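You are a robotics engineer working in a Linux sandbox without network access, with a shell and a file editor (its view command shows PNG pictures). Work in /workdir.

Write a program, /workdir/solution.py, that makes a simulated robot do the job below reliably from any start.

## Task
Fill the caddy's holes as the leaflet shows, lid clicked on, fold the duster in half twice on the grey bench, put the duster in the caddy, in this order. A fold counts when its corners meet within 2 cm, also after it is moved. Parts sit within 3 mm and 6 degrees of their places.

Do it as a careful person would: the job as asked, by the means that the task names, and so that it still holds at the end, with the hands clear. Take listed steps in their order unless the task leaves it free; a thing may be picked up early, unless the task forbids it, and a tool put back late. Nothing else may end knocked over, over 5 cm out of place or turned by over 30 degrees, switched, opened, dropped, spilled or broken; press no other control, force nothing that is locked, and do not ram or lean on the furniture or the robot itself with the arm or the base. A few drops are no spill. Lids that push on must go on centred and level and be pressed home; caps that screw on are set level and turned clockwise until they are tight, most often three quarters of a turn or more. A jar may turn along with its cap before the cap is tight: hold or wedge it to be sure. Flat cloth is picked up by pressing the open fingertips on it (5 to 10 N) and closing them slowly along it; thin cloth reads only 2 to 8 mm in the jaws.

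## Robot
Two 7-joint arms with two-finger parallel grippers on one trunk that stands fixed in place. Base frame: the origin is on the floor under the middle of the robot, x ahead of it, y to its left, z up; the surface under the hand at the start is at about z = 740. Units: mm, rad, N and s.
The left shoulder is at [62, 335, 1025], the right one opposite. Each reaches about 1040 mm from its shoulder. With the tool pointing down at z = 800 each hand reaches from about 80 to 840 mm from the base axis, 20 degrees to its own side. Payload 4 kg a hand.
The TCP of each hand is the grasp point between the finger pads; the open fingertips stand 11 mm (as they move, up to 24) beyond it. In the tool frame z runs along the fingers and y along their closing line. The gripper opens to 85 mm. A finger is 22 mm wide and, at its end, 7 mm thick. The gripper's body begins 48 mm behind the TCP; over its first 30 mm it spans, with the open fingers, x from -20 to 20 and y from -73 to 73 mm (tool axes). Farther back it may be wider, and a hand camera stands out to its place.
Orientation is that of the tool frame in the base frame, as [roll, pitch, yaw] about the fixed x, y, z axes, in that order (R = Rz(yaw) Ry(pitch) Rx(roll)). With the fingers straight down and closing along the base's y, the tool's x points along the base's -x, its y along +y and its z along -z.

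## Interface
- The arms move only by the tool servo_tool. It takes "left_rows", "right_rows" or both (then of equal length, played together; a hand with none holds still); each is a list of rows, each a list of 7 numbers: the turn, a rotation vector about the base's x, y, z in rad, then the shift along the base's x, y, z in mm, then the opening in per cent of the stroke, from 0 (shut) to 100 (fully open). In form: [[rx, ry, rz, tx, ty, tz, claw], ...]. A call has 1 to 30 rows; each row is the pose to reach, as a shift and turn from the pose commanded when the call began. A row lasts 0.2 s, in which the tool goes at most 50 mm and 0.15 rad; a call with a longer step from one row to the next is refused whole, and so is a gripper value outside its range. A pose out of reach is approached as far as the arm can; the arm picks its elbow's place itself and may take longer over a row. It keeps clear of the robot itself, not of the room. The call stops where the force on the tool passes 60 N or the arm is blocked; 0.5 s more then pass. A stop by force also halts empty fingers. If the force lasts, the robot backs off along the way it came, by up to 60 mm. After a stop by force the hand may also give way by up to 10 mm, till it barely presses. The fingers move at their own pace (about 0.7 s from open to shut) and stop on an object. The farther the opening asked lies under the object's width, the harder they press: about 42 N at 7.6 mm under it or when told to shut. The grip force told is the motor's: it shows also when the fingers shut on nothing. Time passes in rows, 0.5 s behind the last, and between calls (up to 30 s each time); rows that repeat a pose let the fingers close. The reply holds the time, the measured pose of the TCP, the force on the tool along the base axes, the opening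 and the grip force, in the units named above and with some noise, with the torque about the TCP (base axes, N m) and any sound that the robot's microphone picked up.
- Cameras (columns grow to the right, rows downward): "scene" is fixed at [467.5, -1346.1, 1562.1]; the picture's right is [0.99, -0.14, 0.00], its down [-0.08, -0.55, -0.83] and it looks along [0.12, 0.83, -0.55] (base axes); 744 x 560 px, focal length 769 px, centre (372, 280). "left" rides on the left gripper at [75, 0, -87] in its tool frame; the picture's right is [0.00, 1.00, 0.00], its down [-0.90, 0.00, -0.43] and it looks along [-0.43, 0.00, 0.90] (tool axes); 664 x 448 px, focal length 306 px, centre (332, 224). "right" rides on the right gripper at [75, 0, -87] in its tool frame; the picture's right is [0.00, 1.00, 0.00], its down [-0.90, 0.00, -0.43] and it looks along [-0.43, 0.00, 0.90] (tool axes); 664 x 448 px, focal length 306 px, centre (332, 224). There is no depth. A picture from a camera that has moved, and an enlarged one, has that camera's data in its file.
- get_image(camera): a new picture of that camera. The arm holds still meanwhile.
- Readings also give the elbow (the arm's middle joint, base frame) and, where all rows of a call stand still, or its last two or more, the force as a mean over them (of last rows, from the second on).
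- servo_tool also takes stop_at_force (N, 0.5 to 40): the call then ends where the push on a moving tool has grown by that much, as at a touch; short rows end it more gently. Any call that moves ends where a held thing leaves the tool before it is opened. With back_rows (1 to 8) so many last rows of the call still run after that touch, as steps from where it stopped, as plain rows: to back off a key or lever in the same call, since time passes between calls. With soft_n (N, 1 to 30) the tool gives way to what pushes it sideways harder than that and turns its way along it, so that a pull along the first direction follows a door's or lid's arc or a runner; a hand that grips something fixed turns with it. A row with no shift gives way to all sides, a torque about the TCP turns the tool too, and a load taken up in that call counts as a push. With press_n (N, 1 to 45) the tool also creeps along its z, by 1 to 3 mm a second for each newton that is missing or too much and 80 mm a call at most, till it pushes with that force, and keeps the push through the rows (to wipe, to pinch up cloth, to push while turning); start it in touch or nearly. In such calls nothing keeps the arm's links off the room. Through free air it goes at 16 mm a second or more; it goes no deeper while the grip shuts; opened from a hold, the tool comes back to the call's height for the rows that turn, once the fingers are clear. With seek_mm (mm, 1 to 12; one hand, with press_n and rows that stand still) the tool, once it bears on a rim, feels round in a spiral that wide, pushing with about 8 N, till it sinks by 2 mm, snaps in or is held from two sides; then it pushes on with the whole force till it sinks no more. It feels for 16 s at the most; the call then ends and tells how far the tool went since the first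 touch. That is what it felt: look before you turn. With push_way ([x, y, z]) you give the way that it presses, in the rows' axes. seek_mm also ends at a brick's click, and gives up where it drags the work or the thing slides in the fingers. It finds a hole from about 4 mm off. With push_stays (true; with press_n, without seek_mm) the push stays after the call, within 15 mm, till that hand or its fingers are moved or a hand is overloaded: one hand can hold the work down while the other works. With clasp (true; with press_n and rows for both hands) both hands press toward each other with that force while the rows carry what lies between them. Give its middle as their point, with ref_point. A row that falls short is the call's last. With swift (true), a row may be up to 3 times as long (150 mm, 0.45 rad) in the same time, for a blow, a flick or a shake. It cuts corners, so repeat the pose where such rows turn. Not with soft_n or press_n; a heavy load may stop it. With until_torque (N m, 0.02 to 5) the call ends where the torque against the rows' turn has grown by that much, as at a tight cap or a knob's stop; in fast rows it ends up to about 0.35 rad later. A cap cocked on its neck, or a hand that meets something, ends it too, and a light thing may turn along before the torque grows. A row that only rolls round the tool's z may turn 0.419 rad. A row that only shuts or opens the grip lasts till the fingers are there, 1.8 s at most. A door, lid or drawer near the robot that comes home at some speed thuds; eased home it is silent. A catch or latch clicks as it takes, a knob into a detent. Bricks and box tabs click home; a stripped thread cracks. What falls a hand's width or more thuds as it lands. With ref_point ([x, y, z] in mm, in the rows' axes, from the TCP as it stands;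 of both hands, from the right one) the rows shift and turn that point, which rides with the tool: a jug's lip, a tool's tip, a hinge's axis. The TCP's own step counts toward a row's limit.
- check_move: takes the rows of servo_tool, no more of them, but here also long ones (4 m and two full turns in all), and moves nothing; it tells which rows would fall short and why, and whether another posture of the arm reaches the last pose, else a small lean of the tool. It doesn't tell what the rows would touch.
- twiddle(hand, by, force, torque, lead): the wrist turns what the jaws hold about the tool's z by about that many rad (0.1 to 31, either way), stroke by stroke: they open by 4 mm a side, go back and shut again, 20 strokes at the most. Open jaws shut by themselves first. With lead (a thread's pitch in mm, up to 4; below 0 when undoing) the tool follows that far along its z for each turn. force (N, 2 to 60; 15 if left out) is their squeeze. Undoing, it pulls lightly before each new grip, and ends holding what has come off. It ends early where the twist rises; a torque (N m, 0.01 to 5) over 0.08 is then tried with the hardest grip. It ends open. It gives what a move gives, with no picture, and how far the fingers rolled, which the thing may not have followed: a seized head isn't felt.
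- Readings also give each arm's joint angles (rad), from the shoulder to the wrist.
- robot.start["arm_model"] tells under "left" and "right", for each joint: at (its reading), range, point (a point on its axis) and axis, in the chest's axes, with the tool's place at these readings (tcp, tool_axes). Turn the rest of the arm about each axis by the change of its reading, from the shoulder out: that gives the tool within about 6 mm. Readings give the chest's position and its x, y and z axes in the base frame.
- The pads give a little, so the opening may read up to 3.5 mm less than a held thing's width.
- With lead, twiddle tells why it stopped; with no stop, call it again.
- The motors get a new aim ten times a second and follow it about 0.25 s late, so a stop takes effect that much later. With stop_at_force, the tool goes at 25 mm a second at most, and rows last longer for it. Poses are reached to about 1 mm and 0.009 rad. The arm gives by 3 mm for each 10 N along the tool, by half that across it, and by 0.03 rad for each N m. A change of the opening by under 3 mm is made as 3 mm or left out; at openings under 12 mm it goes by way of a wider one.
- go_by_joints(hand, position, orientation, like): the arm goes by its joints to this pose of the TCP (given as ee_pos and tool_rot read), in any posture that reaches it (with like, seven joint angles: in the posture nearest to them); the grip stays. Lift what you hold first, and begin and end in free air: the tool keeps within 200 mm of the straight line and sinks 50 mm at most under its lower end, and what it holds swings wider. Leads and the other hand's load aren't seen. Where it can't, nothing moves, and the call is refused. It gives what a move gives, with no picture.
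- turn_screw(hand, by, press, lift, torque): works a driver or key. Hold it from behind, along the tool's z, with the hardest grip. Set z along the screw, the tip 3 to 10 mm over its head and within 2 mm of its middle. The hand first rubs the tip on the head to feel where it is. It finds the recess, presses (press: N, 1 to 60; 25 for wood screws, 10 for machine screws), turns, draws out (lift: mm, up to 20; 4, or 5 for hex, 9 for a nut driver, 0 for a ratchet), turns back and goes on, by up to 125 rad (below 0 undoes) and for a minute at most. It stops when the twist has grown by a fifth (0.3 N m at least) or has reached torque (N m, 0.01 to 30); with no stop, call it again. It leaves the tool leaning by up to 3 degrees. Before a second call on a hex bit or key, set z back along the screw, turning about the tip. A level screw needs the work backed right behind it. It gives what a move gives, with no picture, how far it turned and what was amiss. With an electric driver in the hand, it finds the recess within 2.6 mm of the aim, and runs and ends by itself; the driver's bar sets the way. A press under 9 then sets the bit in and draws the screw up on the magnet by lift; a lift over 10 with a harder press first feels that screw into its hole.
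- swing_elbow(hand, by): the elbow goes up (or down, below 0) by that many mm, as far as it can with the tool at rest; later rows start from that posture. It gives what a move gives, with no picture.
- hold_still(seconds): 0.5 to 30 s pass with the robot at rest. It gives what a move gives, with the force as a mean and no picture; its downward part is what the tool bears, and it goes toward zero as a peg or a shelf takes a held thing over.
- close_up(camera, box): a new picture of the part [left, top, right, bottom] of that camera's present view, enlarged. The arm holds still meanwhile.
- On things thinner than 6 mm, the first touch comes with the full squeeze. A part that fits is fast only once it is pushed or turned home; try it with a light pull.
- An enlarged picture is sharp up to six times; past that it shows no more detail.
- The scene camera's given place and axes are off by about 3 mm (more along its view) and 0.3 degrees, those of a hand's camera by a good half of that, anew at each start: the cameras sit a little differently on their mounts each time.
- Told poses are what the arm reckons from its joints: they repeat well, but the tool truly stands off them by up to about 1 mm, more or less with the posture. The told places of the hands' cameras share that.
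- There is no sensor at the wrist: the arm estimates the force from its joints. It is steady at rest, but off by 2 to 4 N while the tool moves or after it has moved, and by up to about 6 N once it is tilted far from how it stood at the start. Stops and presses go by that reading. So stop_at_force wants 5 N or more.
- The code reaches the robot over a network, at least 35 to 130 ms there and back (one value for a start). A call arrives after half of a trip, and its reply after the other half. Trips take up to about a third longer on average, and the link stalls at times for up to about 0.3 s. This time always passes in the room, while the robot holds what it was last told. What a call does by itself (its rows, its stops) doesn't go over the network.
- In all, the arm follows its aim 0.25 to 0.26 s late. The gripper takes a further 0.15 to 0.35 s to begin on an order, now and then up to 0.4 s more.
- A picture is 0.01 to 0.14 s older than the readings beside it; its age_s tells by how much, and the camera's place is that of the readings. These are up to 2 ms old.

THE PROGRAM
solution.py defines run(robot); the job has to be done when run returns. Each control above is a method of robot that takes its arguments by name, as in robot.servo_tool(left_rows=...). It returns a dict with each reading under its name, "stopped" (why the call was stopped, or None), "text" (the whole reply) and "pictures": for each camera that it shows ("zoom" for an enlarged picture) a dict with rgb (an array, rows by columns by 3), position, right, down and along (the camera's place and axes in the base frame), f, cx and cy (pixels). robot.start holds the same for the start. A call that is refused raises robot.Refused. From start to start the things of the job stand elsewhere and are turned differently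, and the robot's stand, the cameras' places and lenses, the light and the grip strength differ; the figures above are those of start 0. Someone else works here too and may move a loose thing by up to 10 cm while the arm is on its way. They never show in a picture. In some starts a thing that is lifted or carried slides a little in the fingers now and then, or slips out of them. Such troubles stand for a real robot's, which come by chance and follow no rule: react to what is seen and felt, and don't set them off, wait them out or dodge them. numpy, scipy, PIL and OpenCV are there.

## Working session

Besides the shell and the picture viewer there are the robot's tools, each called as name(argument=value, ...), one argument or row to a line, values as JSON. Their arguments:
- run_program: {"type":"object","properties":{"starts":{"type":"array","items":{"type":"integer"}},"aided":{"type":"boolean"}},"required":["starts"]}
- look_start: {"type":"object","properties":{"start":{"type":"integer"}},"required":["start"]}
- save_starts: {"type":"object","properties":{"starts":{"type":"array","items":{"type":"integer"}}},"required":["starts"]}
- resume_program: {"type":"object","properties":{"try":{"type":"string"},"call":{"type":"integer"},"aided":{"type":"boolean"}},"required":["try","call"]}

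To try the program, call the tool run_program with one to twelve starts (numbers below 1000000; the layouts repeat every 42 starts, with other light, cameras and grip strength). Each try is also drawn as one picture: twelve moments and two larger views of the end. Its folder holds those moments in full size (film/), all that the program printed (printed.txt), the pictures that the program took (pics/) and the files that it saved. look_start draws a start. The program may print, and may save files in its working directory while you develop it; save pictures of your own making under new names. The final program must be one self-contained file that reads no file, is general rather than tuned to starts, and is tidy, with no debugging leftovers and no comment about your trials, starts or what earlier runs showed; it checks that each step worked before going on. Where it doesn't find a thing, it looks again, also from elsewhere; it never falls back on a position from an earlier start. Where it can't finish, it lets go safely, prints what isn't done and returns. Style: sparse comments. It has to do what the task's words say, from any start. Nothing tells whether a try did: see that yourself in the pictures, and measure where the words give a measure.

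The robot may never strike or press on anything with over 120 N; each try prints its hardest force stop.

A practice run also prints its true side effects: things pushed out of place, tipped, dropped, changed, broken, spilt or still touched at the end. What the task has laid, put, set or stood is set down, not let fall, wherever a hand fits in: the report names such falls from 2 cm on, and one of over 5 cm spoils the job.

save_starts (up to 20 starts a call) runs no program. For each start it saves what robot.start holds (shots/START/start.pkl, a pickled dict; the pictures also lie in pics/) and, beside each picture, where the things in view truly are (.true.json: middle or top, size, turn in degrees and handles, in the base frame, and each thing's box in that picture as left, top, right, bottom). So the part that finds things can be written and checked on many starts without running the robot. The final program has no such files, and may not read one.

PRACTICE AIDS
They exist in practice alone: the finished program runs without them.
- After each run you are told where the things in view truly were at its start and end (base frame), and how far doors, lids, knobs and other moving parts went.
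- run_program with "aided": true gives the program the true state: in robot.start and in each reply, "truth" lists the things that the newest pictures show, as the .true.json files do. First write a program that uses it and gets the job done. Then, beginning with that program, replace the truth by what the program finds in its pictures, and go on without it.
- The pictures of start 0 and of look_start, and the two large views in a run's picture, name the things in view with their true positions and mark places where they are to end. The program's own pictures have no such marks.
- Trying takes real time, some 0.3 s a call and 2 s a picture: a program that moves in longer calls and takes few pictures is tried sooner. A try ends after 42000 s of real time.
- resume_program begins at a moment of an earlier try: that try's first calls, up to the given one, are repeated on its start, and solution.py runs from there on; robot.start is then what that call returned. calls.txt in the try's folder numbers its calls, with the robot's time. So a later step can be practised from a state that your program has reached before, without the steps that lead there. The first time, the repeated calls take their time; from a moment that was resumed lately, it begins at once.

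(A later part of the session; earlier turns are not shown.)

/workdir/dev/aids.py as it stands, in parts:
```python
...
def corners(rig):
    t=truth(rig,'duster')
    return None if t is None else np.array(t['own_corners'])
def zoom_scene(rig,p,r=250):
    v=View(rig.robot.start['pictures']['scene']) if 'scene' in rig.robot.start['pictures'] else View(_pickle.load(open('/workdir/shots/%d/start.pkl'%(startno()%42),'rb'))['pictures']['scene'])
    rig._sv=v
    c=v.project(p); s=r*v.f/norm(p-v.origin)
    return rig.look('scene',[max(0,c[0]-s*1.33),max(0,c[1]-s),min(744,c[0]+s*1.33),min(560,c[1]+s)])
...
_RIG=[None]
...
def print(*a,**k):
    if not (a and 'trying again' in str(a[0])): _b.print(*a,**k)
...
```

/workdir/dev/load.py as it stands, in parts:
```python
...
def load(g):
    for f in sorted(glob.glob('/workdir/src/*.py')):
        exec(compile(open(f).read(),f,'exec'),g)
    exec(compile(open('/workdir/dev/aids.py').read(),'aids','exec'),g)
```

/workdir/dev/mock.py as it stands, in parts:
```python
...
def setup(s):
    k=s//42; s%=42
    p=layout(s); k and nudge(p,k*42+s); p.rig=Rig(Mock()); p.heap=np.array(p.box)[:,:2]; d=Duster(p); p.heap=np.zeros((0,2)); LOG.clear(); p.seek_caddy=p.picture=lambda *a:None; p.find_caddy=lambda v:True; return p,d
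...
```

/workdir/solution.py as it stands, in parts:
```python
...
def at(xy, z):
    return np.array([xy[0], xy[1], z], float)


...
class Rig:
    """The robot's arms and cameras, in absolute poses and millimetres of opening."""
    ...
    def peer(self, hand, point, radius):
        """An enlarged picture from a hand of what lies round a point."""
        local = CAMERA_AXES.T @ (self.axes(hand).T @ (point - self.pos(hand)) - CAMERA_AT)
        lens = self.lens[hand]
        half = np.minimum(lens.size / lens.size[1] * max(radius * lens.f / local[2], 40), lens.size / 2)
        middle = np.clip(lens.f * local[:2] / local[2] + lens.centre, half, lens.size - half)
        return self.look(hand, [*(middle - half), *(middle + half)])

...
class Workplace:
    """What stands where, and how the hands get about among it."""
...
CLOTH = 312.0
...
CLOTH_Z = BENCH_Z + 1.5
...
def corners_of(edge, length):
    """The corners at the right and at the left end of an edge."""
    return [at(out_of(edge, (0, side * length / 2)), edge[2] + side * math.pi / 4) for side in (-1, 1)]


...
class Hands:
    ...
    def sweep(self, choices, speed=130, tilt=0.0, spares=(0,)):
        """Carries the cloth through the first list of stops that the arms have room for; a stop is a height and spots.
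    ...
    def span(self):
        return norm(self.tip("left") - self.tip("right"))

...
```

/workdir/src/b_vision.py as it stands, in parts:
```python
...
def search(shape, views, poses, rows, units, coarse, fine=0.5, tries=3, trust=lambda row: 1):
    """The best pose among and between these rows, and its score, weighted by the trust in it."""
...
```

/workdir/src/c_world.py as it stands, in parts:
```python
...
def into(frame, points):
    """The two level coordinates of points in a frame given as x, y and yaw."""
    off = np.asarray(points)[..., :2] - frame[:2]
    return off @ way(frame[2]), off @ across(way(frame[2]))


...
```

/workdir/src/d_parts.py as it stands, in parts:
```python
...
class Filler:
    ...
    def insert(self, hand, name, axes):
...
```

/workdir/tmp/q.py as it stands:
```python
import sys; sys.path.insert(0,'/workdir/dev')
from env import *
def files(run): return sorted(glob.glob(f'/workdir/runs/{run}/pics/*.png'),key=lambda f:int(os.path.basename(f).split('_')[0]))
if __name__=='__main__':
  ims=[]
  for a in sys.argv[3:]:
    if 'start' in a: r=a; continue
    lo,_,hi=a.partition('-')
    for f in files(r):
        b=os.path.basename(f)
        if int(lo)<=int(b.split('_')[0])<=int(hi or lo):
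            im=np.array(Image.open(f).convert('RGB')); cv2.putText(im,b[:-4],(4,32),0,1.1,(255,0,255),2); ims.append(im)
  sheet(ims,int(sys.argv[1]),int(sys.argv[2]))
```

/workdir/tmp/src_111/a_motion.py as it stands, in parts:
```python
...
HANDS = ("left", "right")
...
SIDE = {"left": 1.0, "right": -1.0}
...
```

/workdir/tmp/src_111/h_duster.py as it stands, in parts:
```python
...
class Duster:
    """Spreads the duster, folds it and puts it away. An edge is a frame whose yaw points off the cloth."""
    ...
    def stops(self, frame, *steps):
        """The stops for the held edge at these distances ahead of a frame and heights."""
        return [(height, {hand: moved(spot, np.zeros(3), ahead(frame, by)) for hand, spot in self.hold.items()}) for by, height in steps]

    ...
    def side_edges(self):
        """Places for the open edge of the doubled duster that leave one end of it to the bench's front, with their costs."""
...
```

```bash
cd /workdir && sed -n 1,150p src/f_cloth.py; grep -A9 "X fold" runs/110_start555/notes.txt | cut -c1-230 | head -24
```

```text
PRESS = {"press_n": 10, "push_way": [0, 0, -1]}


class Slipped(Failed):
    pass


def tip_pose(tip, axes, width=2.0):
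    """The pose of a hand whose fingertips are at a point."""
    return tip - fingertip(width) * axes[:, 2] + (8 * abs(axes[2, 0]) + (width / 2 + 6) * abs(axes[2, 1])) * UP, axes


def gap(balls, others):
    return float((np.linalg.norm(balls[:, None, :3] - others[:, :3], axis=2) - others[:, 3] - balls[:, 3:]).min())


def posed_arm(hand, pos, axes, width, joints=None):
    joints = plain_posture(hand, pos, axes) if joints is None else joints
    return np.r_[placed(hand_balls(width), pos, axes), forearm_balls(hand, joints)]


def moved(spot, start, goal):
    """Where a spot (x, y, yaw) gets to as it rides with a frame from start to goal."""
    return at(out_of(goal, into(start, spot)), spot[2] + goal[2] - start[2])


def ahead(frame, by):
    return frame + at(by * way(frame[2]), 0)


def corners_of(edge, length):
    """The corners at the right and at the left end of an edge."""
    return [at(out_of(edge, (0, side * length / 2)), edge[2] + side * math.pi / 4) for side in (-1, 1)]


def corner_spot(tip, edge):
    """Where to pinch a corner so that the ridge runs along the held edge."""
    side = math.copysign(math.pi / 4, wrap(tip.outward - edge))
    return at(tip.point - RIDGE * way(tip.outward - side) - 26 * way(tip.outward + side), tip.outward + side)


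def diagonal_spot(tip):
    """Where to pinch a corner so that neither of its edges is folded over."""
    return at(tip.point - 50 * way(tip.outward), tip.outward + math.pi / 2)


def carrying(hand, spot, height, tilt=0.0):
    """The cost and the pose of the easy way nearest to a tilt to have the fingertips over a spot (x, y, heading)."""
    outward = unit(spot[:2] - SHOULDER[hand][:2])
    poses = [(abs(lean), tip_pose(at(spot, BENCH_Z + height), leaning(spot[2], tilt + lean * outward))) for lean in np.arange(-4, 12) / 10]
    return cheapest([(lean + 2 * strain(hand, *pose) ** 6, pose) for lean, pose in poses])


def splay(spots, hand, more):
    """The lean that keeps a hand off the other one."""
    inward = spots.get(OTHER[hand], spots[hand])[:2] - spots[hand][:2]
    return unit(inward) * max(0.0, 240 - norm(inward)) / 420 + more * unit(unit(inward) - [0, SIDE[hand]])


class Hands:
    """Pinches cloth up, carries it and lets it go. A spot is x, y and the heading of a hand."""

    def __init__(self, place):
        self.place, self.rig = place, place.rig
        self.opening = 60.0

    def tip(self, hand):
        return self.rig.pos(hand) + fingertip(self.rig.width(hand)) * self.rig.axes(hand)[:, 2]

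    def spot(self, hand):
        return at(self.tip(hand), split_axes(self.rig.axes(hand))[0])

    def shut(self):
        return [hand for hand in HANDS if self.rig.claw[hand] == 0]

    def fault(self, routes, width):
        """By how much the arms would miss their room or their reach on these routes."""
        rig, tracks = self.rig, {hand: [] for hand in routes}
        for legs in zip(*(rig.legs(hand, goals) for hand, goals in routes.items())):
            count = max(2 + int(length / 35 + angle / 0.25) for _, length, angle in legs)
            for hand, (pose, _, _) in zip(routes, legs):
                tracks[hand] += map(pose, np.linspace(0, 1, count)[1:])
        arms, worst = {hand: itertools.repeat(self.place.arm_balls(hand)) for hand in HANDS}, 0.0
        for hand, poses in tracks.items():
            postures = rehearse(hand, rig.joints(hand), poses)
            arms[hand] = [posed_arm(hand, *pose, width, joints) for pose, joints in zip(poses, postures)]
            worst = max(worst, 2 - self.place.clearance(np.concatenate(arms[hand])), 60 * (max(map(joint_strain, postures)) - 1.3))
            worst > 0 and note("FAULT", hand, self.place.clearance(np.concatenate(arms[hand])), max(postures, key=joint_strain), int(np.argmax(list(map(joint_strain, postures)))), len(postures))
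        min(map(gap, arms["left"], arms["right"])) < 12 and note("FAULT gap", min(map(gap, arms["left"], arms["right"])), np.argmin(list(map(gap, arms["left"], arms["right"]))), len(poses))
        return max(worst, 12 - min(map(gap, arms["left"], arms["right"])))

    def approaches(self, poses):
        """Routes for the hands to their poses: straight, or with one hand coming in last from its own side."""
        yield {hand: [pose] for hand, pose in poses.items()}
        for share, late in itertools.product((0.3, 0.7), poses):
            pos, axes = poses[late]
            aside = pos + share * (PARK[late][0] - pos)
            swing = wrap(bearing(aside - SHOULDER[late]) - bearing(pos - SHOULDER[late]))
            yield {hand: [(aside, turn(swing * UP) @ axes) if hand == late else pose, pose] for hand, pose in poses.items()}

    def go(self, poses, claw):
        """Brings empty hands to their poses; another one parks unless it holds the cloth."""
        rig = self.rig
        poses = {**{hand: PARK[hand] for hand in HANDS if hand not in self.shut()}, **poses}
        for allowed in (0, 6):
            for hand in poses:
                self.place.straighten(hand, 25 - 3 * allowed)
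            routes = next((one for one in self.approaches(poses) if self.fault(one, claw) <= allowed), None)
            if routes:
                rig.follow(routes, dict.fromkeys(poses, claw))
                if all(rig.is_at(hand, *pose) for hand, pose in poses.items()):
                    return
            self.withdraw(poses)
        for hand, pose in poses.items():
            self.place.travel(hand, *pose, claw)

    def withdraw(self, hands):
        """Takes the hands away from each other and parks them."""
        for hand in sorted(hands, key=lambda hand: self.fault({hand: [PARK[hand]]}, STROKE)):
            route = {hand: [(0.6 * self.rig.pos(hand) + 0.4 * PARK[hand][0], None)]}
            if self.fault(route, self.rig.width(hand)) <= 8:
                self.rig.follow(route)
            self.place.park(hand)

    def stances(self, hand, spot, heading):
        """The ways to set a hand's fingertips on a spot, as (cost, axes, balls)."""
        found = []
        for pitch in (0, 0.1, -0.1, 0.2, -0.2, 0.4, -0.4, 0.6, -0.6, 0.8):
            pos, axes = tip_pose(at(spot, BENCH_Z), leaning(heading, pitch * way(spot[2])), self.opening)
            effort = max(strain(hand, pos, axes), strain(hand, pos + 70 * UP, axes))
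            if effort < 1:
                balls = posed_arm(hand, pos, axes, self.opening)
                room = self.place.clearance(np.r_[balls, placed(np.r_[hand_balls(0), hand_balls(self.opening / 2)], pos, axes)])
                balls[-4:, 3] += (15, 28, 35, 35)  # the elbow may sag
                if room > 8:
                    found.append((1.5 * effort ** 2 + max(2 * pitch, -5 * pitch) + max(0, 15 - room) / 6, axes, balls))
        return found

    def plan(self, spots, ends):
        """The cost and the (spot, axes) of the best pinches at these spots, or half a turn from them, that can be taken to the ends."""
        choices = []
        for hand, spot in spots.items():
            choices.append([])
            for swing in ([0, 0, 0], [0, 0, math.pi]):
                roll = wrap(spot[2] + swing[2] - bearing(spot[:2] - SHOULDER[hand][:2]))
                last = roll + ends[hand][2] - spot[2] - wrap(bearing(ends[hand] - SHOULDER[hand]) - bearing(spot - SHOULDER[hand]))
                stances = self.stances(hand, spot, spot[2] + swing[2]) if abs(last) < 2.3 else []
                later = carrying(hand, ends[hand] + swing, 0)[0] if stances else math.inf
                if later < 2.5:
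                    choices[-1] += [(cost + later + 0.2 * (abs(roll) + abs(last)), spot + swing, *rest) for cost, *rest in stances]
```

```bash
cd /workdir && grep -A9 "X fold" runs/110_start547/notes.txt | cut -c1-200 | head -12; cat > tmp/c12.py <<'E'
import sys; sys.path.insert(0,'/workdir/tmp')
from q import *
import re,ast
rows=[]
for p in sorted(glob.glob('runs/*/notes.txt')):
    run=p.split('/')[1]
    if int(run[:3])<95: continue
    L=open(p).read().split('\n'); lay=int(run.split('start')[1])%42
    for i,l in enumerate(L):
        m=re.search(r'X fold \[(.*?)\]',l)
        if m:
            e=np.array(m[1].split(),float); res='?'; K={}
            for k in L[i+1:]:
                c=re.search(r'\] (hang|trailed|HELD|LOOK 1).*?(\[\[.*?\]\])',k)
                if c and c[1] not in K: K[c[1]]=np.array(ast.literal_eval(c[2]),float); n=k.split()[0]
                if 'SAY EAR' in k: res='e'; break
                if 'TROUBLE' in k and res=='?': res='t'; break
                if 'NOT NEAT' in k: res='-'; break
                if 'NEAT 1' in k: res='n'; sz=k.split('NEAT 1')[1][:20]
                if 'drawn' in k or 'TROUBLE' in k: res='+'; break
            if res in '+-' and len(K)==4:
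                s=np.sign(e[2]); loc={k:np.array(into(e,v)).T*[1,s] for k,v in K.items()}
                hi=np.argsort(K['hang'][:,2]); lo,hi=[sorted(x,key=lambda j:-loc['trailed'][j,1]) for x in (hi[:2],hi[2:])]
                f=lambda a:'%3d %3d'%tuple(a)
                rows.append('%4.1f %s %2d %s%s ids %d%d%d%d low %s,%s  held %s,%s  end %s,%s %s'%(e[2],res,lay,run[:4]+run[9:],n,hi[0],hi[1],lo[0],lo[1],f(loc['trailed'][lo[0]]-[0,156]),f(loc['trailed'][lo[1]]+[0,156]),*[f(loc[k][hi[j]]-loc[k][lo[j]]) for k in ('HELD','LOOK 1') for j in (0,1)],sz))
print('\n'.join(sorted(rows)))
E
python3 tmp/c12.py
```

```text
[341 t677] X fold [430.4  97.    1.3] 1
[342 t684] hang [[298, 191, 771], [291, 189, 1084], [588, 107, 1094], [599, 116, 780]] sides [310, 313, 308, 314] open 0.11 top 1094.00 w 1.70 1.70
[343 t690] trailed [[262, 94, 741], [232, -28, 877], [537, -105, 891], [563, 21, 741]] sides [309, 185, 314, 197] open 0.51 top 894.00 w 1.70 1.70
[344 t690] breadth 17.97
[345 t690] breadth 21.60
[345 t690] far [570.   37.2] [262.3 113.2] [ -23.4 -150. ] [-25.8 166.9]
[348 t694] HELD [273.9  91.  751.8] [548.9  23.  750.7] [[263, 99, 740], [256, 97, 758], [562, 26, 767], [562, 18, 741]] sides [309, 19, 314, 27] open 0.46 top 771.00 w 1.70 1.70
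[356 t710] LOOK 1 area 0.45 [[262, 97, 741], [259, 109, 750], [566, 45, 742], [563, 18, 741]] sides [311, 15, 313, 27] open 0.47 top 760.00 w 85.20 85.20
[356 t710] box [323.  144.1] 0.95
[356 t710] CHECKPOINT f1_7
--
[529 t1120] X fold [430.4  97.    1.3] 1
 1.3 +  1 097_211[465 ids 2310 low  -8  -6,  0   0  held -14   0,-15  10  end  15  -6,  0   7  [328.6 154.3] 0.93 
 1.3 +  1 110_547[544 ids 0132 low   0   7,  9   3  held -19   0,-17   5  end  -6   1,  0   4  [319.4 158.7] 0.97 
 1.3 +  4 105_466[256 ids 1023 low  -4   6, 12   7  held -14   3,-19   7  end   0   2,  1   2  [317.6 159.1] 0.98 
 1.3 +  9 110_597[681 ids 3201 low   0  10,  9  11  held -22   5,-15   2  end  -7   5,  1   2  [324.7 160.5] 0.95 
 1.3 + 14 104_434[298 ids 1203 low   5   1,  8   6  held -16   3,-23   6  end  -2   2,  0  -2  [320.6 159.1] 0.97 
 1.3 + 15 105_477[233 ids 0312 low   4 -15, -6 -10  held  -4  -2,-21  10  end   7  -1,  4  -1  [320.6 157.1] 0.96 
 1.3 + 17 095_101[308 ids 3201 low  -3   2,  9   0  held -13 -11,-20   8  end   2 -10,  0   6  [318.6 159.6] 0.95 
 1.3 + 17 104_437[309 ids 1023 low   0   9, 12  10  held -19   0,-19   0  end  -7   0,  0   0  [318.3 158.7] 0.98 
 1.3 + 18 110_606[272 ids 1203 low  -5   2,  2  11  held -20   5,-16  -3  end  -7   7,  1  -2  [325.8 160.1] 0.95 
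 1.3 + 25 095_25[289 ids 3021 low   1   0, 11   1  held -11  -5,-25   5  end   7  -3, -2  -1  [320.9 160.1] 0.96 
 1.3 + 31 095_31[234 ids 2310 low   2   0,  1   7  held -20 -15,-21   8  end -10 -13,  1   8  [316.1 160.3] 0.94 
 1.3 + 31 097_241[229 ids 3201 low  -8  11,  3  16  held -19   5,-29   4  end  -4   8, 27   9  [319.5 162.5] 0.93 
 1.3 + 31 105_493[408 ids 1203 low  -5  -1,  6   9  held -20   4,-20  -1  end  -2   6, -4  -3  [319.7 157.7] 0.96 
 1.3 + 33 096_33[300 ids 0312 low   6 -17, -3  -6  held  -9   5,-24  14  end   3   6,  3   2  [318.5 157.7] 0.98 
 1.3 + 33 097_243[442 ids 0132 low   3  -7,  3  -9  held -12   0,-23  18  end   3   0,  5   6  [317.6 158.4] 0.98 
 1.3 + 33 105_495[1095 ids 1203 low  11  -5,  6  -8  held -16  -1,-24  18  end   0  -1, -1   3  [321.7 159.1] 0.97 
 1.3 -  1 097_211[372 ids 2310 low -46  -2,  5  11  held -13   3,-17  -7  end  16   0, -2   6  [307.9 163.7] 0.87 
 1.3 -  1 104_421[308 ids 2310 low   3 -17,-16 -16  held -19   3,-22   6  end  -2   5,  8  10  [322.3 158.4] 0.96 
 1.3 -  1 110_547[356 ids 1203 low -47   5,-37   7  held  -3   6,  7   2  end  10   6, 26   4  [323.  144.1] 0.95 
 1.3 -  1 110_589[523 ids 3021 low  -2   5,  1  12  held -21  11,-16   1  end -10   7,  0   1  [321.5 157.3] 0.94 
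 1.3 -  9 110_597[418 ids 1203 low  -4 -19,-10 -18  held  -6 -15,-33  -4  end  14 -14,-10  -6  [321.3 160.8] 0.95 
 1.3 - 20 104_440[302 ids 0132 low -20   8,  9  16  held -13  -2,-24   5  end  13  -7, -3   3  [318.6 163.6] 0.90 
 1.3 - 24 097_234[276 ids 1203 low  -9   1,  0   3  held  -7 -19,-28  -5  end  23 -13, 32   3  [326.2 167.4] 0.92 
 1.3 - 24 097_234[344 ids 3021 low  -6  13,  9  21  held -34  -8,-26   7  end -69  -4,-43  -4  [326.9 139.3] 0.94 
 1.3 - 33 095_33[447 ids 1203 low  -8  -6, -1  -3  held -15 -10,-25   1  end  20 -41,-36  -3  [320.  153.4] 0.88 
 1.3 - 33 097_243[384 ids 3201 low  10  -6,-27   1  held -20   1, -5   0  end  -6  -3, 24  -7  [322.7 156.1] 0.91 
 1.6 + 24 105_486[528 ids 3201 low  -1  15, -2  18  held -20 -11,-18   8  end  -6  -4,  2   0  [322.4 158.9] 0.96 
 1.6 - 24 105_486[312 ids 1203 low   0   4, -5  13  held -16  -6,-21   7  end -35  -4,-45   0  [323.7 139.3] 0.95 
 1.8 +  2 105_464[291 ids 3021 low   0  -8,-34  15  held -19   6,  0 -12  end  -3   1, 36 -15  [321.1 159.6] 0.97 
 1.8 -  2 105_464[636 ids 1023 low -35  -2,-33  -3  held   0   0,  9  -2  end  15   0, 20   0  [325.7 141.7] 0.94 
 1.8 -  2 105_464[919 ids 2310 low  -6 -16,-41 -14  held -17   3, 12   4  end   0  -1, 28   2  [323.3 158.8] 0.93 
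 1.8 - 33 105_495[411 ids 0312 low -20   7,  2   4  held -27 -22,-14  22  end -21  -7,  4  19  [316.6 159.3] 0.97 
 1.8 - 33 105_495[902 ids 1203 low -36 -12,-41 -12  held  -9   1,  8   4  end   3   0,  2   1  [317.9 154.5] 0.96 
-1.3 +  0 105_462[467 ids 3021 low   2  -6,  7  -2  held -13   0,-24  12  end  -2   2,  0   3  [318. 157.] 0.98 Tr
-1.3 +  3 095_3[381 ids 2310 low  -2 -18,-11 -16  held -17   2,-31   5  end  -4   0,  7   4  [319.2 159. ] 0.97 
-1.3 +  3 097_213[274 ids 2130 low  -5  -7,  4  -4  held -15   0,-21   0  end   0   1, -7   0  [319.  159.4] 0.97 
-1.3 +  3 110_549[302 ids 1023 low  -1   4,  3   5  held -17  -4,-21  -5  end  -1  -4,  2   1  [317.3 158. ] 0.98 
-1.3 +  3 110_591[526 ids 0132 low   3 -10,  5 -11  held -16  -2,-19  -3  end   2  -3, -6   1  [319.7 159.6] 0.97 
-1.3 +  7 105_469[297 ids 0312 low   0   1,  9   0  held -13  -3,-18   0  end   0  -2, -1  -1  [320.7 159.5] 0.97 
-1.3 +  8 105_470[232 ids 3021 low   5   1,  6   4  held -15  -1,-25   9  end  -3   0, -1   0  [321. 160.] 0.97 Tr
-1.3 + 16 095_100[250 ids 3021 low   0   3,  5   5  held -20  -4,-20   3  end  -9  -4, -2   0  [315.9 159.1] 0.98 
-1.3 + 16 096_100[228 ids 2310 low  -2  -9,  3   0  held -13   2,-20  -3  end   2   2, -4  -5  [320.3 158.5] 0.97 
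-1.3 + 16 104_436[228 ids 2310 low  -1 -11,  7  -4  held -13  -3,-25  -2  end   0  -1, -8  -4  [321.4 158.5] 0.96 
-1.3 + 18 105_480[364 ids 3021 low   3   3,  5   5  held -15  -3,-15  -1  end  -1  -1,  2  -1  [320.5 158.4] 0.97 
-1.3 + 18 110_564[277 ids 2130 low  -4  -9,  7  -1  held -14  -1,-21   1  end   4   0, -8   1  [318.7 156.7] 0.96 
-1.3 + 21 095_105[386 ids 0132 low   1  -6,  5  -3  held -11  -3,-16   6  end   0  -1,  3   1  [319.7 160.5] 0.96 
-1.3 + 21 096_105[218 ids 3021 low   0  -4,  4   2  held -17   2,-18  -5  end  -2   0, -8  -4  [320.7 158. ] 0.96 
-1.3 + 21 097_231[293 ids 1023 low   9  -4,  7   0  held -19   0,-20   0  end  -5  -1, -2  -1  [318.3 158.9] 0.96 
-1.3 + 21 103_105[318 ids 2130 low   5  -7,  6  -5  held -17   2,-21   3  end  -2   2, -4   0  [322.8 158.8] 0.97 
-1.3 + 26 105_488[725 ids 1023 low  -5   0,  1   6  held -24   9,-18   4  end  -9   5,  3   2  [317.9 157.9] 0.97 
-1.3 + 32 095_32[285 ids 3021 low   6  -5,  7   0  held -14   1,-18   0  end  -2   0, -1  -3  [321.2 158.2] 0.95 
-1.3 + 34 095_34[233 ids 2130 low  -3   0,  6   2  held -16   3,-21   3  end  -3   2, -4   1  [320.9 158.9] 0.97 
-1.3 + 36 096_36[363 ids 2310 low  -9  -4, -2  12  held -11  14,-21   5  end   0   9,  7   1  [315.1 157.4] 0.98 
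-1.3 + 39 110_585[261 ids 3021 low  -5   1,  5   4  held -18   0,-15   0  end  -2   3,  0   0  [317.3 158. ] 0.97 
-1.3 + 39 110_627[332 ids 2130 low  -4   9,  9  12  held -17   4,-16  -1  end  -3   3,  0  -2  [317.8 159.4] 0.97 
-1.3 -  0 105_462[292 ids 2130 low -10  20, 11  23  held -40 -11,-16  16  end -18  -9,  5  17  [319.1 160.1] 0.95 
-1.6 + 24 104_444[303 ids 1203 low -18  -3,-37  -3  held -20 -10, -4  11  end  -3  -4,  2   2  [321.3 158.7] 0.97 
-1.8 + 35 104_455[245 ids 1203 low  -2 -24,-19 -25  held -16  -5,-28   6  end  -2  -6, -8   2  [316.2 159.1] 0.97 
```

```bash
cd /workdir; tail -1 runs/113_start516/trace.txt | cut -c1-40; for x in 110_start547:342 104_start440:288 105_start464:277 104_start444:289; do grep "^${x#*:} " runs/${x%:*}/trace.txt | cut -c1-50; done; cat > tmp/c13.py <<'E'
import sys; sys.path.insert(0,'/workdir/dev')
from mock import *
def one(s):
    p,d=setup(s); d.hold={h:np.array([0,140,-math.pi/2])*SIDE[h] for h in HANDS}
    E=sorted(d.side_edges(),key=lambda o:o[0])[:6]
    return '%2d E%d '%(s,d.brink.x)+' | '.join('%.1f (%d %d %.1f)'%(c,*e) for c,e in E)
if __name__=='__main__':
    import multiprocessing as mp
    print('\n'.join(mp.Pool(2).map(one,[0,1,2,3,4,9,11,14,15,17,19,20,24,33,35])))
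E
python3 tmp/c13.py; for f in tmp/src_0*/h_duster.py tmp/src_1*/h_duster.py; do echo $f; grep -h -A1 'cnote(self, "hang")' $f | grep sweep; done
```

```text
84 t287.8 (298s) servo_tool {'right_rows
342 t684.4 (1679s) servo_tool {'left_rows': 26, 'r
288 t571.3 (1890s) servo_tool {'left_rows': 27, 'r
277 t556.4 (1763s) servo_tool {'left_rows': 17, 'r
289 t552.0 (1330s) servo_tool {'left_rows': 28, 'r
 0 E415 3.3 (625 -96 -1.3) | 3.3 (625 96 1.3) | 3.7 (625 -156 -1.3) | 3.7 (625 156 1.3) | 4.1 (670 96 1.3) | 4.5 (670 156 1.3)
 1 E215 1.8 (425 96 1.3) | 2.1 (425 156 1.3) | 2.2 (470 96 1.3) | 2.3 (470 156 1.3) | 2.7 (386 138 1.6) | 2.8 (386 78 1.6)
 2 E465 4.3 (675 156 1.3) | 5.8 (675 96 1.3) | 6.4 (636 138 1.6) | 6.6 (675 36 1.3) | 7.7 (636 78 1.6) | 7.7 (636 -78 -1.6)
 3 E215 1.8 (425 -96 -1.3) | 1.8 (425 96 1.3) | 2.1 (425 156 1.3) | 2.2 (470 -96 -1.3) | 2.2 (470 96 1.3) | 2.3 (470 156 1.3)
 4 E365 2.7 (575 96 1.3) | 3.0 (575 -96 -1.3) | 3.1 (575 156 1.3) | 3.9 (575 -156 -1.3) | 4.1 (575 36 1.3) | 4.1 (575 -36 -1.3)
 9 E215 1.8 (425 96 1.3) | 2.1 (425 156 1.3) | 2.2 (470 96 1.3) | 2.3 (470 156 1.3) | 2.7 (386 138 1.6) | 2.8 (386 78 1.6)
11 E415 3.3 (625 96 1.3) | 3.7 (625 156 1.3) | 4.5 (625 36 1.3) | 4.5 (625 -36 -1.3) | 5.3 (586 138 1.6) | 6.0 (625 -96 -1.3)
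14 E415 3.3 (625 96 1.3) | 3.7 (625 156 1.3) | 4.1 (670 96 1.3) | 4.5 (670 156 1.3) | 4.5 (625 -36 -1.3) | 5.3 (586 138 1.6)
15 E465 3.9 (675 96 1.3) | 4.1 (675 -96 -1.3) | 4.3 (675 156 1.3) | 5.0 (720 96 1.3) | 5.3 (720 156 1.3) | 5.3 (675 -36 -1.3)
17 E315 2.1 (525 96 1.3) | 2.7 (525 156 1.3) | 3.1 (570 96 1.3) | 3.3 (570 156 1.3) | 3.7 (486 138 1.6) | 3.7 (525 -36 -1.3)
19 E265 1.9 (475 -96 -1.3) | 1.9 (475 96 1.3) | 2.2 (475 -156 -1.3) | 2.2 (475 156 1.3) | 2.3 (520 -96 -1.3) | 2.3 (520 96 1.3)
20 E365 2.5 (575 136 1.3) | 3.6 (575 196 1.3) | 3.6 (620 136 1.3) | 3.9 (536 178 1.6) | 4.0 (536 118 1.6) | 4.3 (620 196 1.3)
24 E365 3.0 (536 178 1.6) | 3.6 (575 196 1.3) | 3.7 (536 238 1.6) | 4.0 (581 178 1.6) | 4.1 (575 256 1.3) | 4.5 (581 238 1.6)
33 E465 3.9 (675 96 1.3) | 4.3 (675 156 1.3) | 5.0 (720 96 1.3) | 5.1 (720 -96 -1.3) | 5.3 (720 156 1.3) | 5.3 (675 -36 -1.3)
35 E415 3.8 (625 156 1.3) | 4.5 (625 96 1.3) | 5.3 (586 138 1.6) | 6.2 (586 -138 -1.6) | 6.6 (586 78 1.6) | 6.7 (586 -78 -1.6)
tmp/src_076/h_duster.py
tmp/src_079/h_duster.py
tmp/src_082/h_duster.py
tmp/src_084/h_duster.py
tmp/src_086/h_duster.py
tmp/src_094/h_duster.py
tmp/src_096/h_duster.py
tmp/src_097/h_duster.py
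tmp/src_101/h_duster.py
tmp/src_104/h_duster.py
tmp/src_105/h_duster.py
tmp/src_110/h_duster.py
        hands.sweep([self.stops(edge, (55, CLOTH - 6), (25, CLOTH - 56), (-130, 200), (-182, 180), (-170, 132))], 90)
tmp/src_111/h_duster.py
        hands.sweep([self.stops(edge, (55, CLOTH - 6), (25, CLOTH - 56), (-130, 200), (-182, 180), (-170, 132))], 90)
```

```bash
cd /workdir && for f in tmp/src_0*/h_duster.py tmp/src_1*/h_duster.py; do echo -n "${f:8:3} "; grep -h 'CLOTH - [0-9]*), (' $f | cut -c1-200; done; cat > tmp/stub_trail.py <<'E'
import os; os.environ['OPENBLAS_NUM_THREADS']='1'
import sys; sys.path.insert(0,'/workdir/dev')
import load; load.load(globals())
del print
PATHS={'old':[(55, CLOTH - 6), (25, CLOTH - 56), (-130, 200), (-182, 180), (-170, 132)],
       'new':[(55, CLOTH - 4), (-25, CLOTH - 30), (-90, CLOTH - 62), (-140, 212), (-182, 180), (-170, 132)]}
def run(robot):
    import glob
    src,edge,seq=eval(open('/workdir/tmp/exp.txt').read())
    d=_pickle.load(open('/workdir/runs/%s/cp_filled.pkl'%src,'rb'))
    r=Rig(robot); r.mount,r.cast,r.lens=d['mount'],d['cast'],d['lens']; r.claw=dict.fromkeys(HANDS,0)
    p=Workplace(r); p.__dict__.update(d['place']); _RIG[0]=r
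    D=Duster(p); edge=np.array(edge); H=D.hands
    D.hold={h:np.array([0,H.span()/2,-math.pi/2])*SIDE[h] for h in HANDS}
    def say(t):
        k=corners(r); k=k[np.argsort(k[:,2])[:2]]; u,v=into(edge,k); o=np.argsort(v); print(t,np.c_[u,v,k[:,2]-740][o].astype(int).tolist(),end=' ')
    for name in seq:
        say(name)
        H.sweep([D.stops(edge,*PATHS[name])],90)
        for hand,corner in zip(HANDS[::-1],corners_of(edge,CLOTH)): r.peer(hand,at(corner,CLOTH_Z),150)
        say('->'); print(int(_time.time()-_T0))
        H.sweep([D.stops(edge,(-120,250),(-40,CLOTH+19),(55,CLOTH+19))],130)
        zoom_scene(r,at(edge,900),230)
E
echo "'110_start547',(430.4,97,math.pi/2-.25),['new','old','new','old']" > tmp/exp.txt; cp tmp/stub_trail.py solution.py
```

```text
076 079 082 084 086 094             for height, spots in self.stops(held, (55 * flip, CLOTH - 6), (-190 * flip, 180), (0, 20)) if cost < 4 else ():
        steps = (55, CLOTH - 6), (25, CLOTH - 56), (-130, 200), (-182, 180), (-170, 132)
096             for height, spots in self.stops(held, (55 * flip, CLOTH - 6), (-190 * flip, 180), (0, 20)) if cost < 4 else ():
        steps = (55, CLOTH - 6), (25, CLOTH - 56), (-130, 200), (-182, 180), (-170, 132)
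097             for height, spots in self.stops(held, (55 * flip, CLOTH - 6), (-190 * flip, 180), (0, 20)) if cost < 4 else ():
        steps = (55, CLOTH - 6), (25, CLOTH - 56), (-130, 200), (-182, 180), (-170, 132)
101             for height, spots in self.stops(held, (55 * flip, CLOTH - 6), (-190 * flip, 180), (0, 20)) if cost < 4 else ():
        steps = (55, CLOTH - 6), (25, CLOTH - 56), (-130, 200), (-182, 180), (-170, 132)
104             for height, spots in self.stops(held, (55 * flip, CLOTH - 6), (-190 * flip, 180), (0, 20)) if cost < 4 else ():
        steps = (55, CLOTH - 6), (25, CLOTH - 56), (-130, 200), (-182, 180), (-170, 132)
105             forward, stops = way(edge[2]), self.stops(held, (55 * flip, CLOTH - 6), (-190 * flip, 180), (-DEPTH * flip, 9))
        steps = (55, CLOTH - 6), (25, CLOTH - 56), (-130, 200), (-182, 180), (-170, 132)
110             forward, stops = way(edge[2]), self.stops(edge, (55, CLOTH - 6), (-190, 180), (-DEPTH, 9))
        hands.sweep([self.stops(edge, (55, CLOTH - 6), (25, CLOTH - 56), (-130, 200), (-182, 180), (-170, 132))], 90)
111             forward, stops = way(edge[2]), self.stops(edge, (55, CLOTH - 6), (-190, 180), (-DEPTH, 9))
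        hands.sweep([self.stops(edge, (55, CLOTH - 6), (25, CLOTH - 56), (-130, 200), (-182, 180), (-170, 132))], 90)
```

resume_program(
  try="110_start547",
  call=342,
  aided=true,
)

```text
start 547: the program ran to its end; ended at 720 s after 20 calls; force stops 0; side effects: pk cloth is still touched; picture: runs/114_start547/film.png
truly, at the start (base frame, mm): wooden caddy middle [483.0, -292.0, 757.0], turned -150.0 degrees; blue polish can middle [358.0, 429.0, 761.0], turned 18.0 degrees; white lime stick middle [307.0, -53.0, 768.0], turned 26.0 degrees; red rouge bar middle [380.0, 207.0, 771.0], turned 18.0 degrees; dabbing brush middle [380.0, 87.0, 781.0], turned -98.0 degrees; can lid middle [354.0, 290.0, 745.0], turned 33.0 degrees; duster middle [529.0, 172.0, 762.0], its own corners [[542.0, 270.0, 741.0], [531.0, 190.0, 740.0], [505.0, 30.0, 741.0], [576.0, 129.0, 741.0]], 21% lying open; grey bench top [575.0, -130.0, 740.0], turned -90.0 degrees; caddy top [504.0, -328.0, 746.0], turned -150.0 degrees; leaflet middle [790.0, -214.0, 873.0], turned -90.0 degrees
truly, at the end (base frame, mm): wooden caddy middle [483.0, -292.0, 757.0], turned -150.0 degrees; blue polish can middle [491.0, -157.0, 767.0], turned -42.0 degrees; white lime stick middle [433.0, -190.0, 774.0], turned 11.0 degrees; red rouge bar middle [389.0, -216.0, 777.0], turned 30.0 degrees; dabbing brush middle [348.0, -240.0, 787.0], turned -131.0 degrees; can lid middle [491.0, -157.0, 786.0], turned 18.0 degrees; duster middle [446.0, 157.0, 931.0], its own corners [[306.0, 221.0, 774.0], [289.0, 190.0, 1085.0], [589.0, 107.0, 1094.0], [602.0, 137.0, 781.0]], 12% lying open; grey bench top [575.0, -130.0, 740.0], turned -90.0 degrees; caddy top [504.0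, -328.0, 746.0], turned -150.0 degrees
new [[60, -158, 40], [58, 151, 31]] -> [[0, -144, 1], [-1, 164, 1]] 2552
old [[71, -157, 40], [82, 151, 33]] -> [[0, -146, 1], [-1, 163, 1]] 2590
new [[76, -158, 41], [81, 150, 32]] -> [[0, -147, 1], [-1, 162, 1]] 2625
old [[83, -159, 41], [93, 150, 34]] -> [[-1, -146, 1], [-3, 162, 1]] 2657
```

```bash
cd /workdir && python3 - <<'E'
s=open('tmp/stub_trail.py').read()
s=s.replace("""        say(name)
""","""        if name=='rev':
            H.sweep([D.stops(edge,(-180,CLOTH+19),(-170,CLOTH-4),(-90,CLOTH-30),(-25,CLOTH-62),(25,212),(55,190),(55,260),(55,CLOTH+19))],110); continue
        say(name)
""")
open('tmp/stub_trail.py','w').write(s)
E
echo "'110_start547',(430.4,97,math.pi/2-.25),['old','new','rev','new','rev','old']" > tmp/exp.txt; cp tmp/stub_trail.py solution.py
```

```text
(no output)
```

resume_program(
  try="110_start547",
  call=342,
  aided=true,
)

```text
start 547: the program ran to its end; ended at 738 s after 24 calls; force stops 0; side effects: pk cloth is still touched; picture: runs/115_start547/film.png
truly, at the start (base frame, mm): wooden caddy middle [483.0, -292.0, 757.0], turned -150.0 degrees; blue polish can middle [358.0, 429.0, 761.0], turned 18.0 degrees; white lime stick middle [307.0, -53.0, 768.0], turned 26.0 degrees; red rouge bar middle [380.0, 207.0, 771.0], turned 18.0 degrees; dabbing brush middle [380.0, 87.0, 781.0], turned -98.0 degrees; can lid middle [354.0, 290.0, 745.0], turned 33.0 degrees; duster middle [529.0, 172.0, 762.0], its own corners [[542.0, 270.0, 741.0], [531.0, 190.0, 740.0], [505.0, 30.0, 741.0], [576.0, 129.0, 741.0]], 21% lying open; grey bench top [575.0, -130.0, 740.0], turned -90.0 degrees; caddy top [504.0, -328.0, 746.0], turned -150.0 degrees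; leaflet middle [790.0, -214.0, 873.0], turned -90.0 degrees
truly, at the end (base frame, mm): wooden caddy middle [483.0, -292.0, 757.0], turned -150.0 degrees; blue polish can middle [491.0, -157.0, 767.0], turned -42.0 degrees; white lime stick middle [433.0, -190.0, 774.0], turned 11.0 degrees; red rouge bar middle [389.0, -216.0, 777.0], turned 30.0 degrees; dabbing brush middle [348.0, -240.0, 787.0], turned -131.0 degrees; can lid middle [491.0, -157.0, 786.0], turned 18.0 degrees; duster middle [448.0, 162.0, 931.0], its own corners [[302.0, 212.0, 772.0], [290.0, 190.0, 1084.0], [589.0, 108.0, 1094.0], [601.0, 122.0, 783.0]], 14% lying open; grey bench top [575.0, -130.0, 740.0], turned -90.0 degrees; caddy top [504.0, -328.0, 746.0], turned -150.0 degrees
old [[60, -158, 40], [58, 151, 31]] -> [[-41, -147, 1], [-44, 163, 1]] 63
new [[66, -159, 44], [75, 151, 34]] -> [[-5, -145, 1], [-7, 163, 1]] 97
new [[40, -158, 40], [61, 152, 30]] -> [[0, -148, 1], [0, 162, 1]] 159
old [[43, -159, 40], [59, 151, 30]] -> [[-40, -149, 1], [-42, 161, 1]] 218
```

```bash
cd /workdir && cp tmp/solution_111.py solution.py; python3 tmp/q.py 6 320 115_start547 1-99
```

```text
Traceback (most recent call last):
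  File "/workdir/tmp/q.py", line 13, in <module>
    sheet(ims,int(sys.argv[1]),int(sys.argv[2]))
    ~~~~~^^^^^^^^^^^^^^^^^^^^^^^^^^^^^^^^^^^^^^^
  File "/workdir/dev/env.py", line 41, in sheet
    h=int(w*ims[0].shape[0]/ims[0].shape[1]); ims=[cv2.resize(np.ascontiguousarray(i),(w,h),interpolation=cv2.INTER_AREA) for i in ims]
            ~~~^^^
IndexError: list index out of range
```

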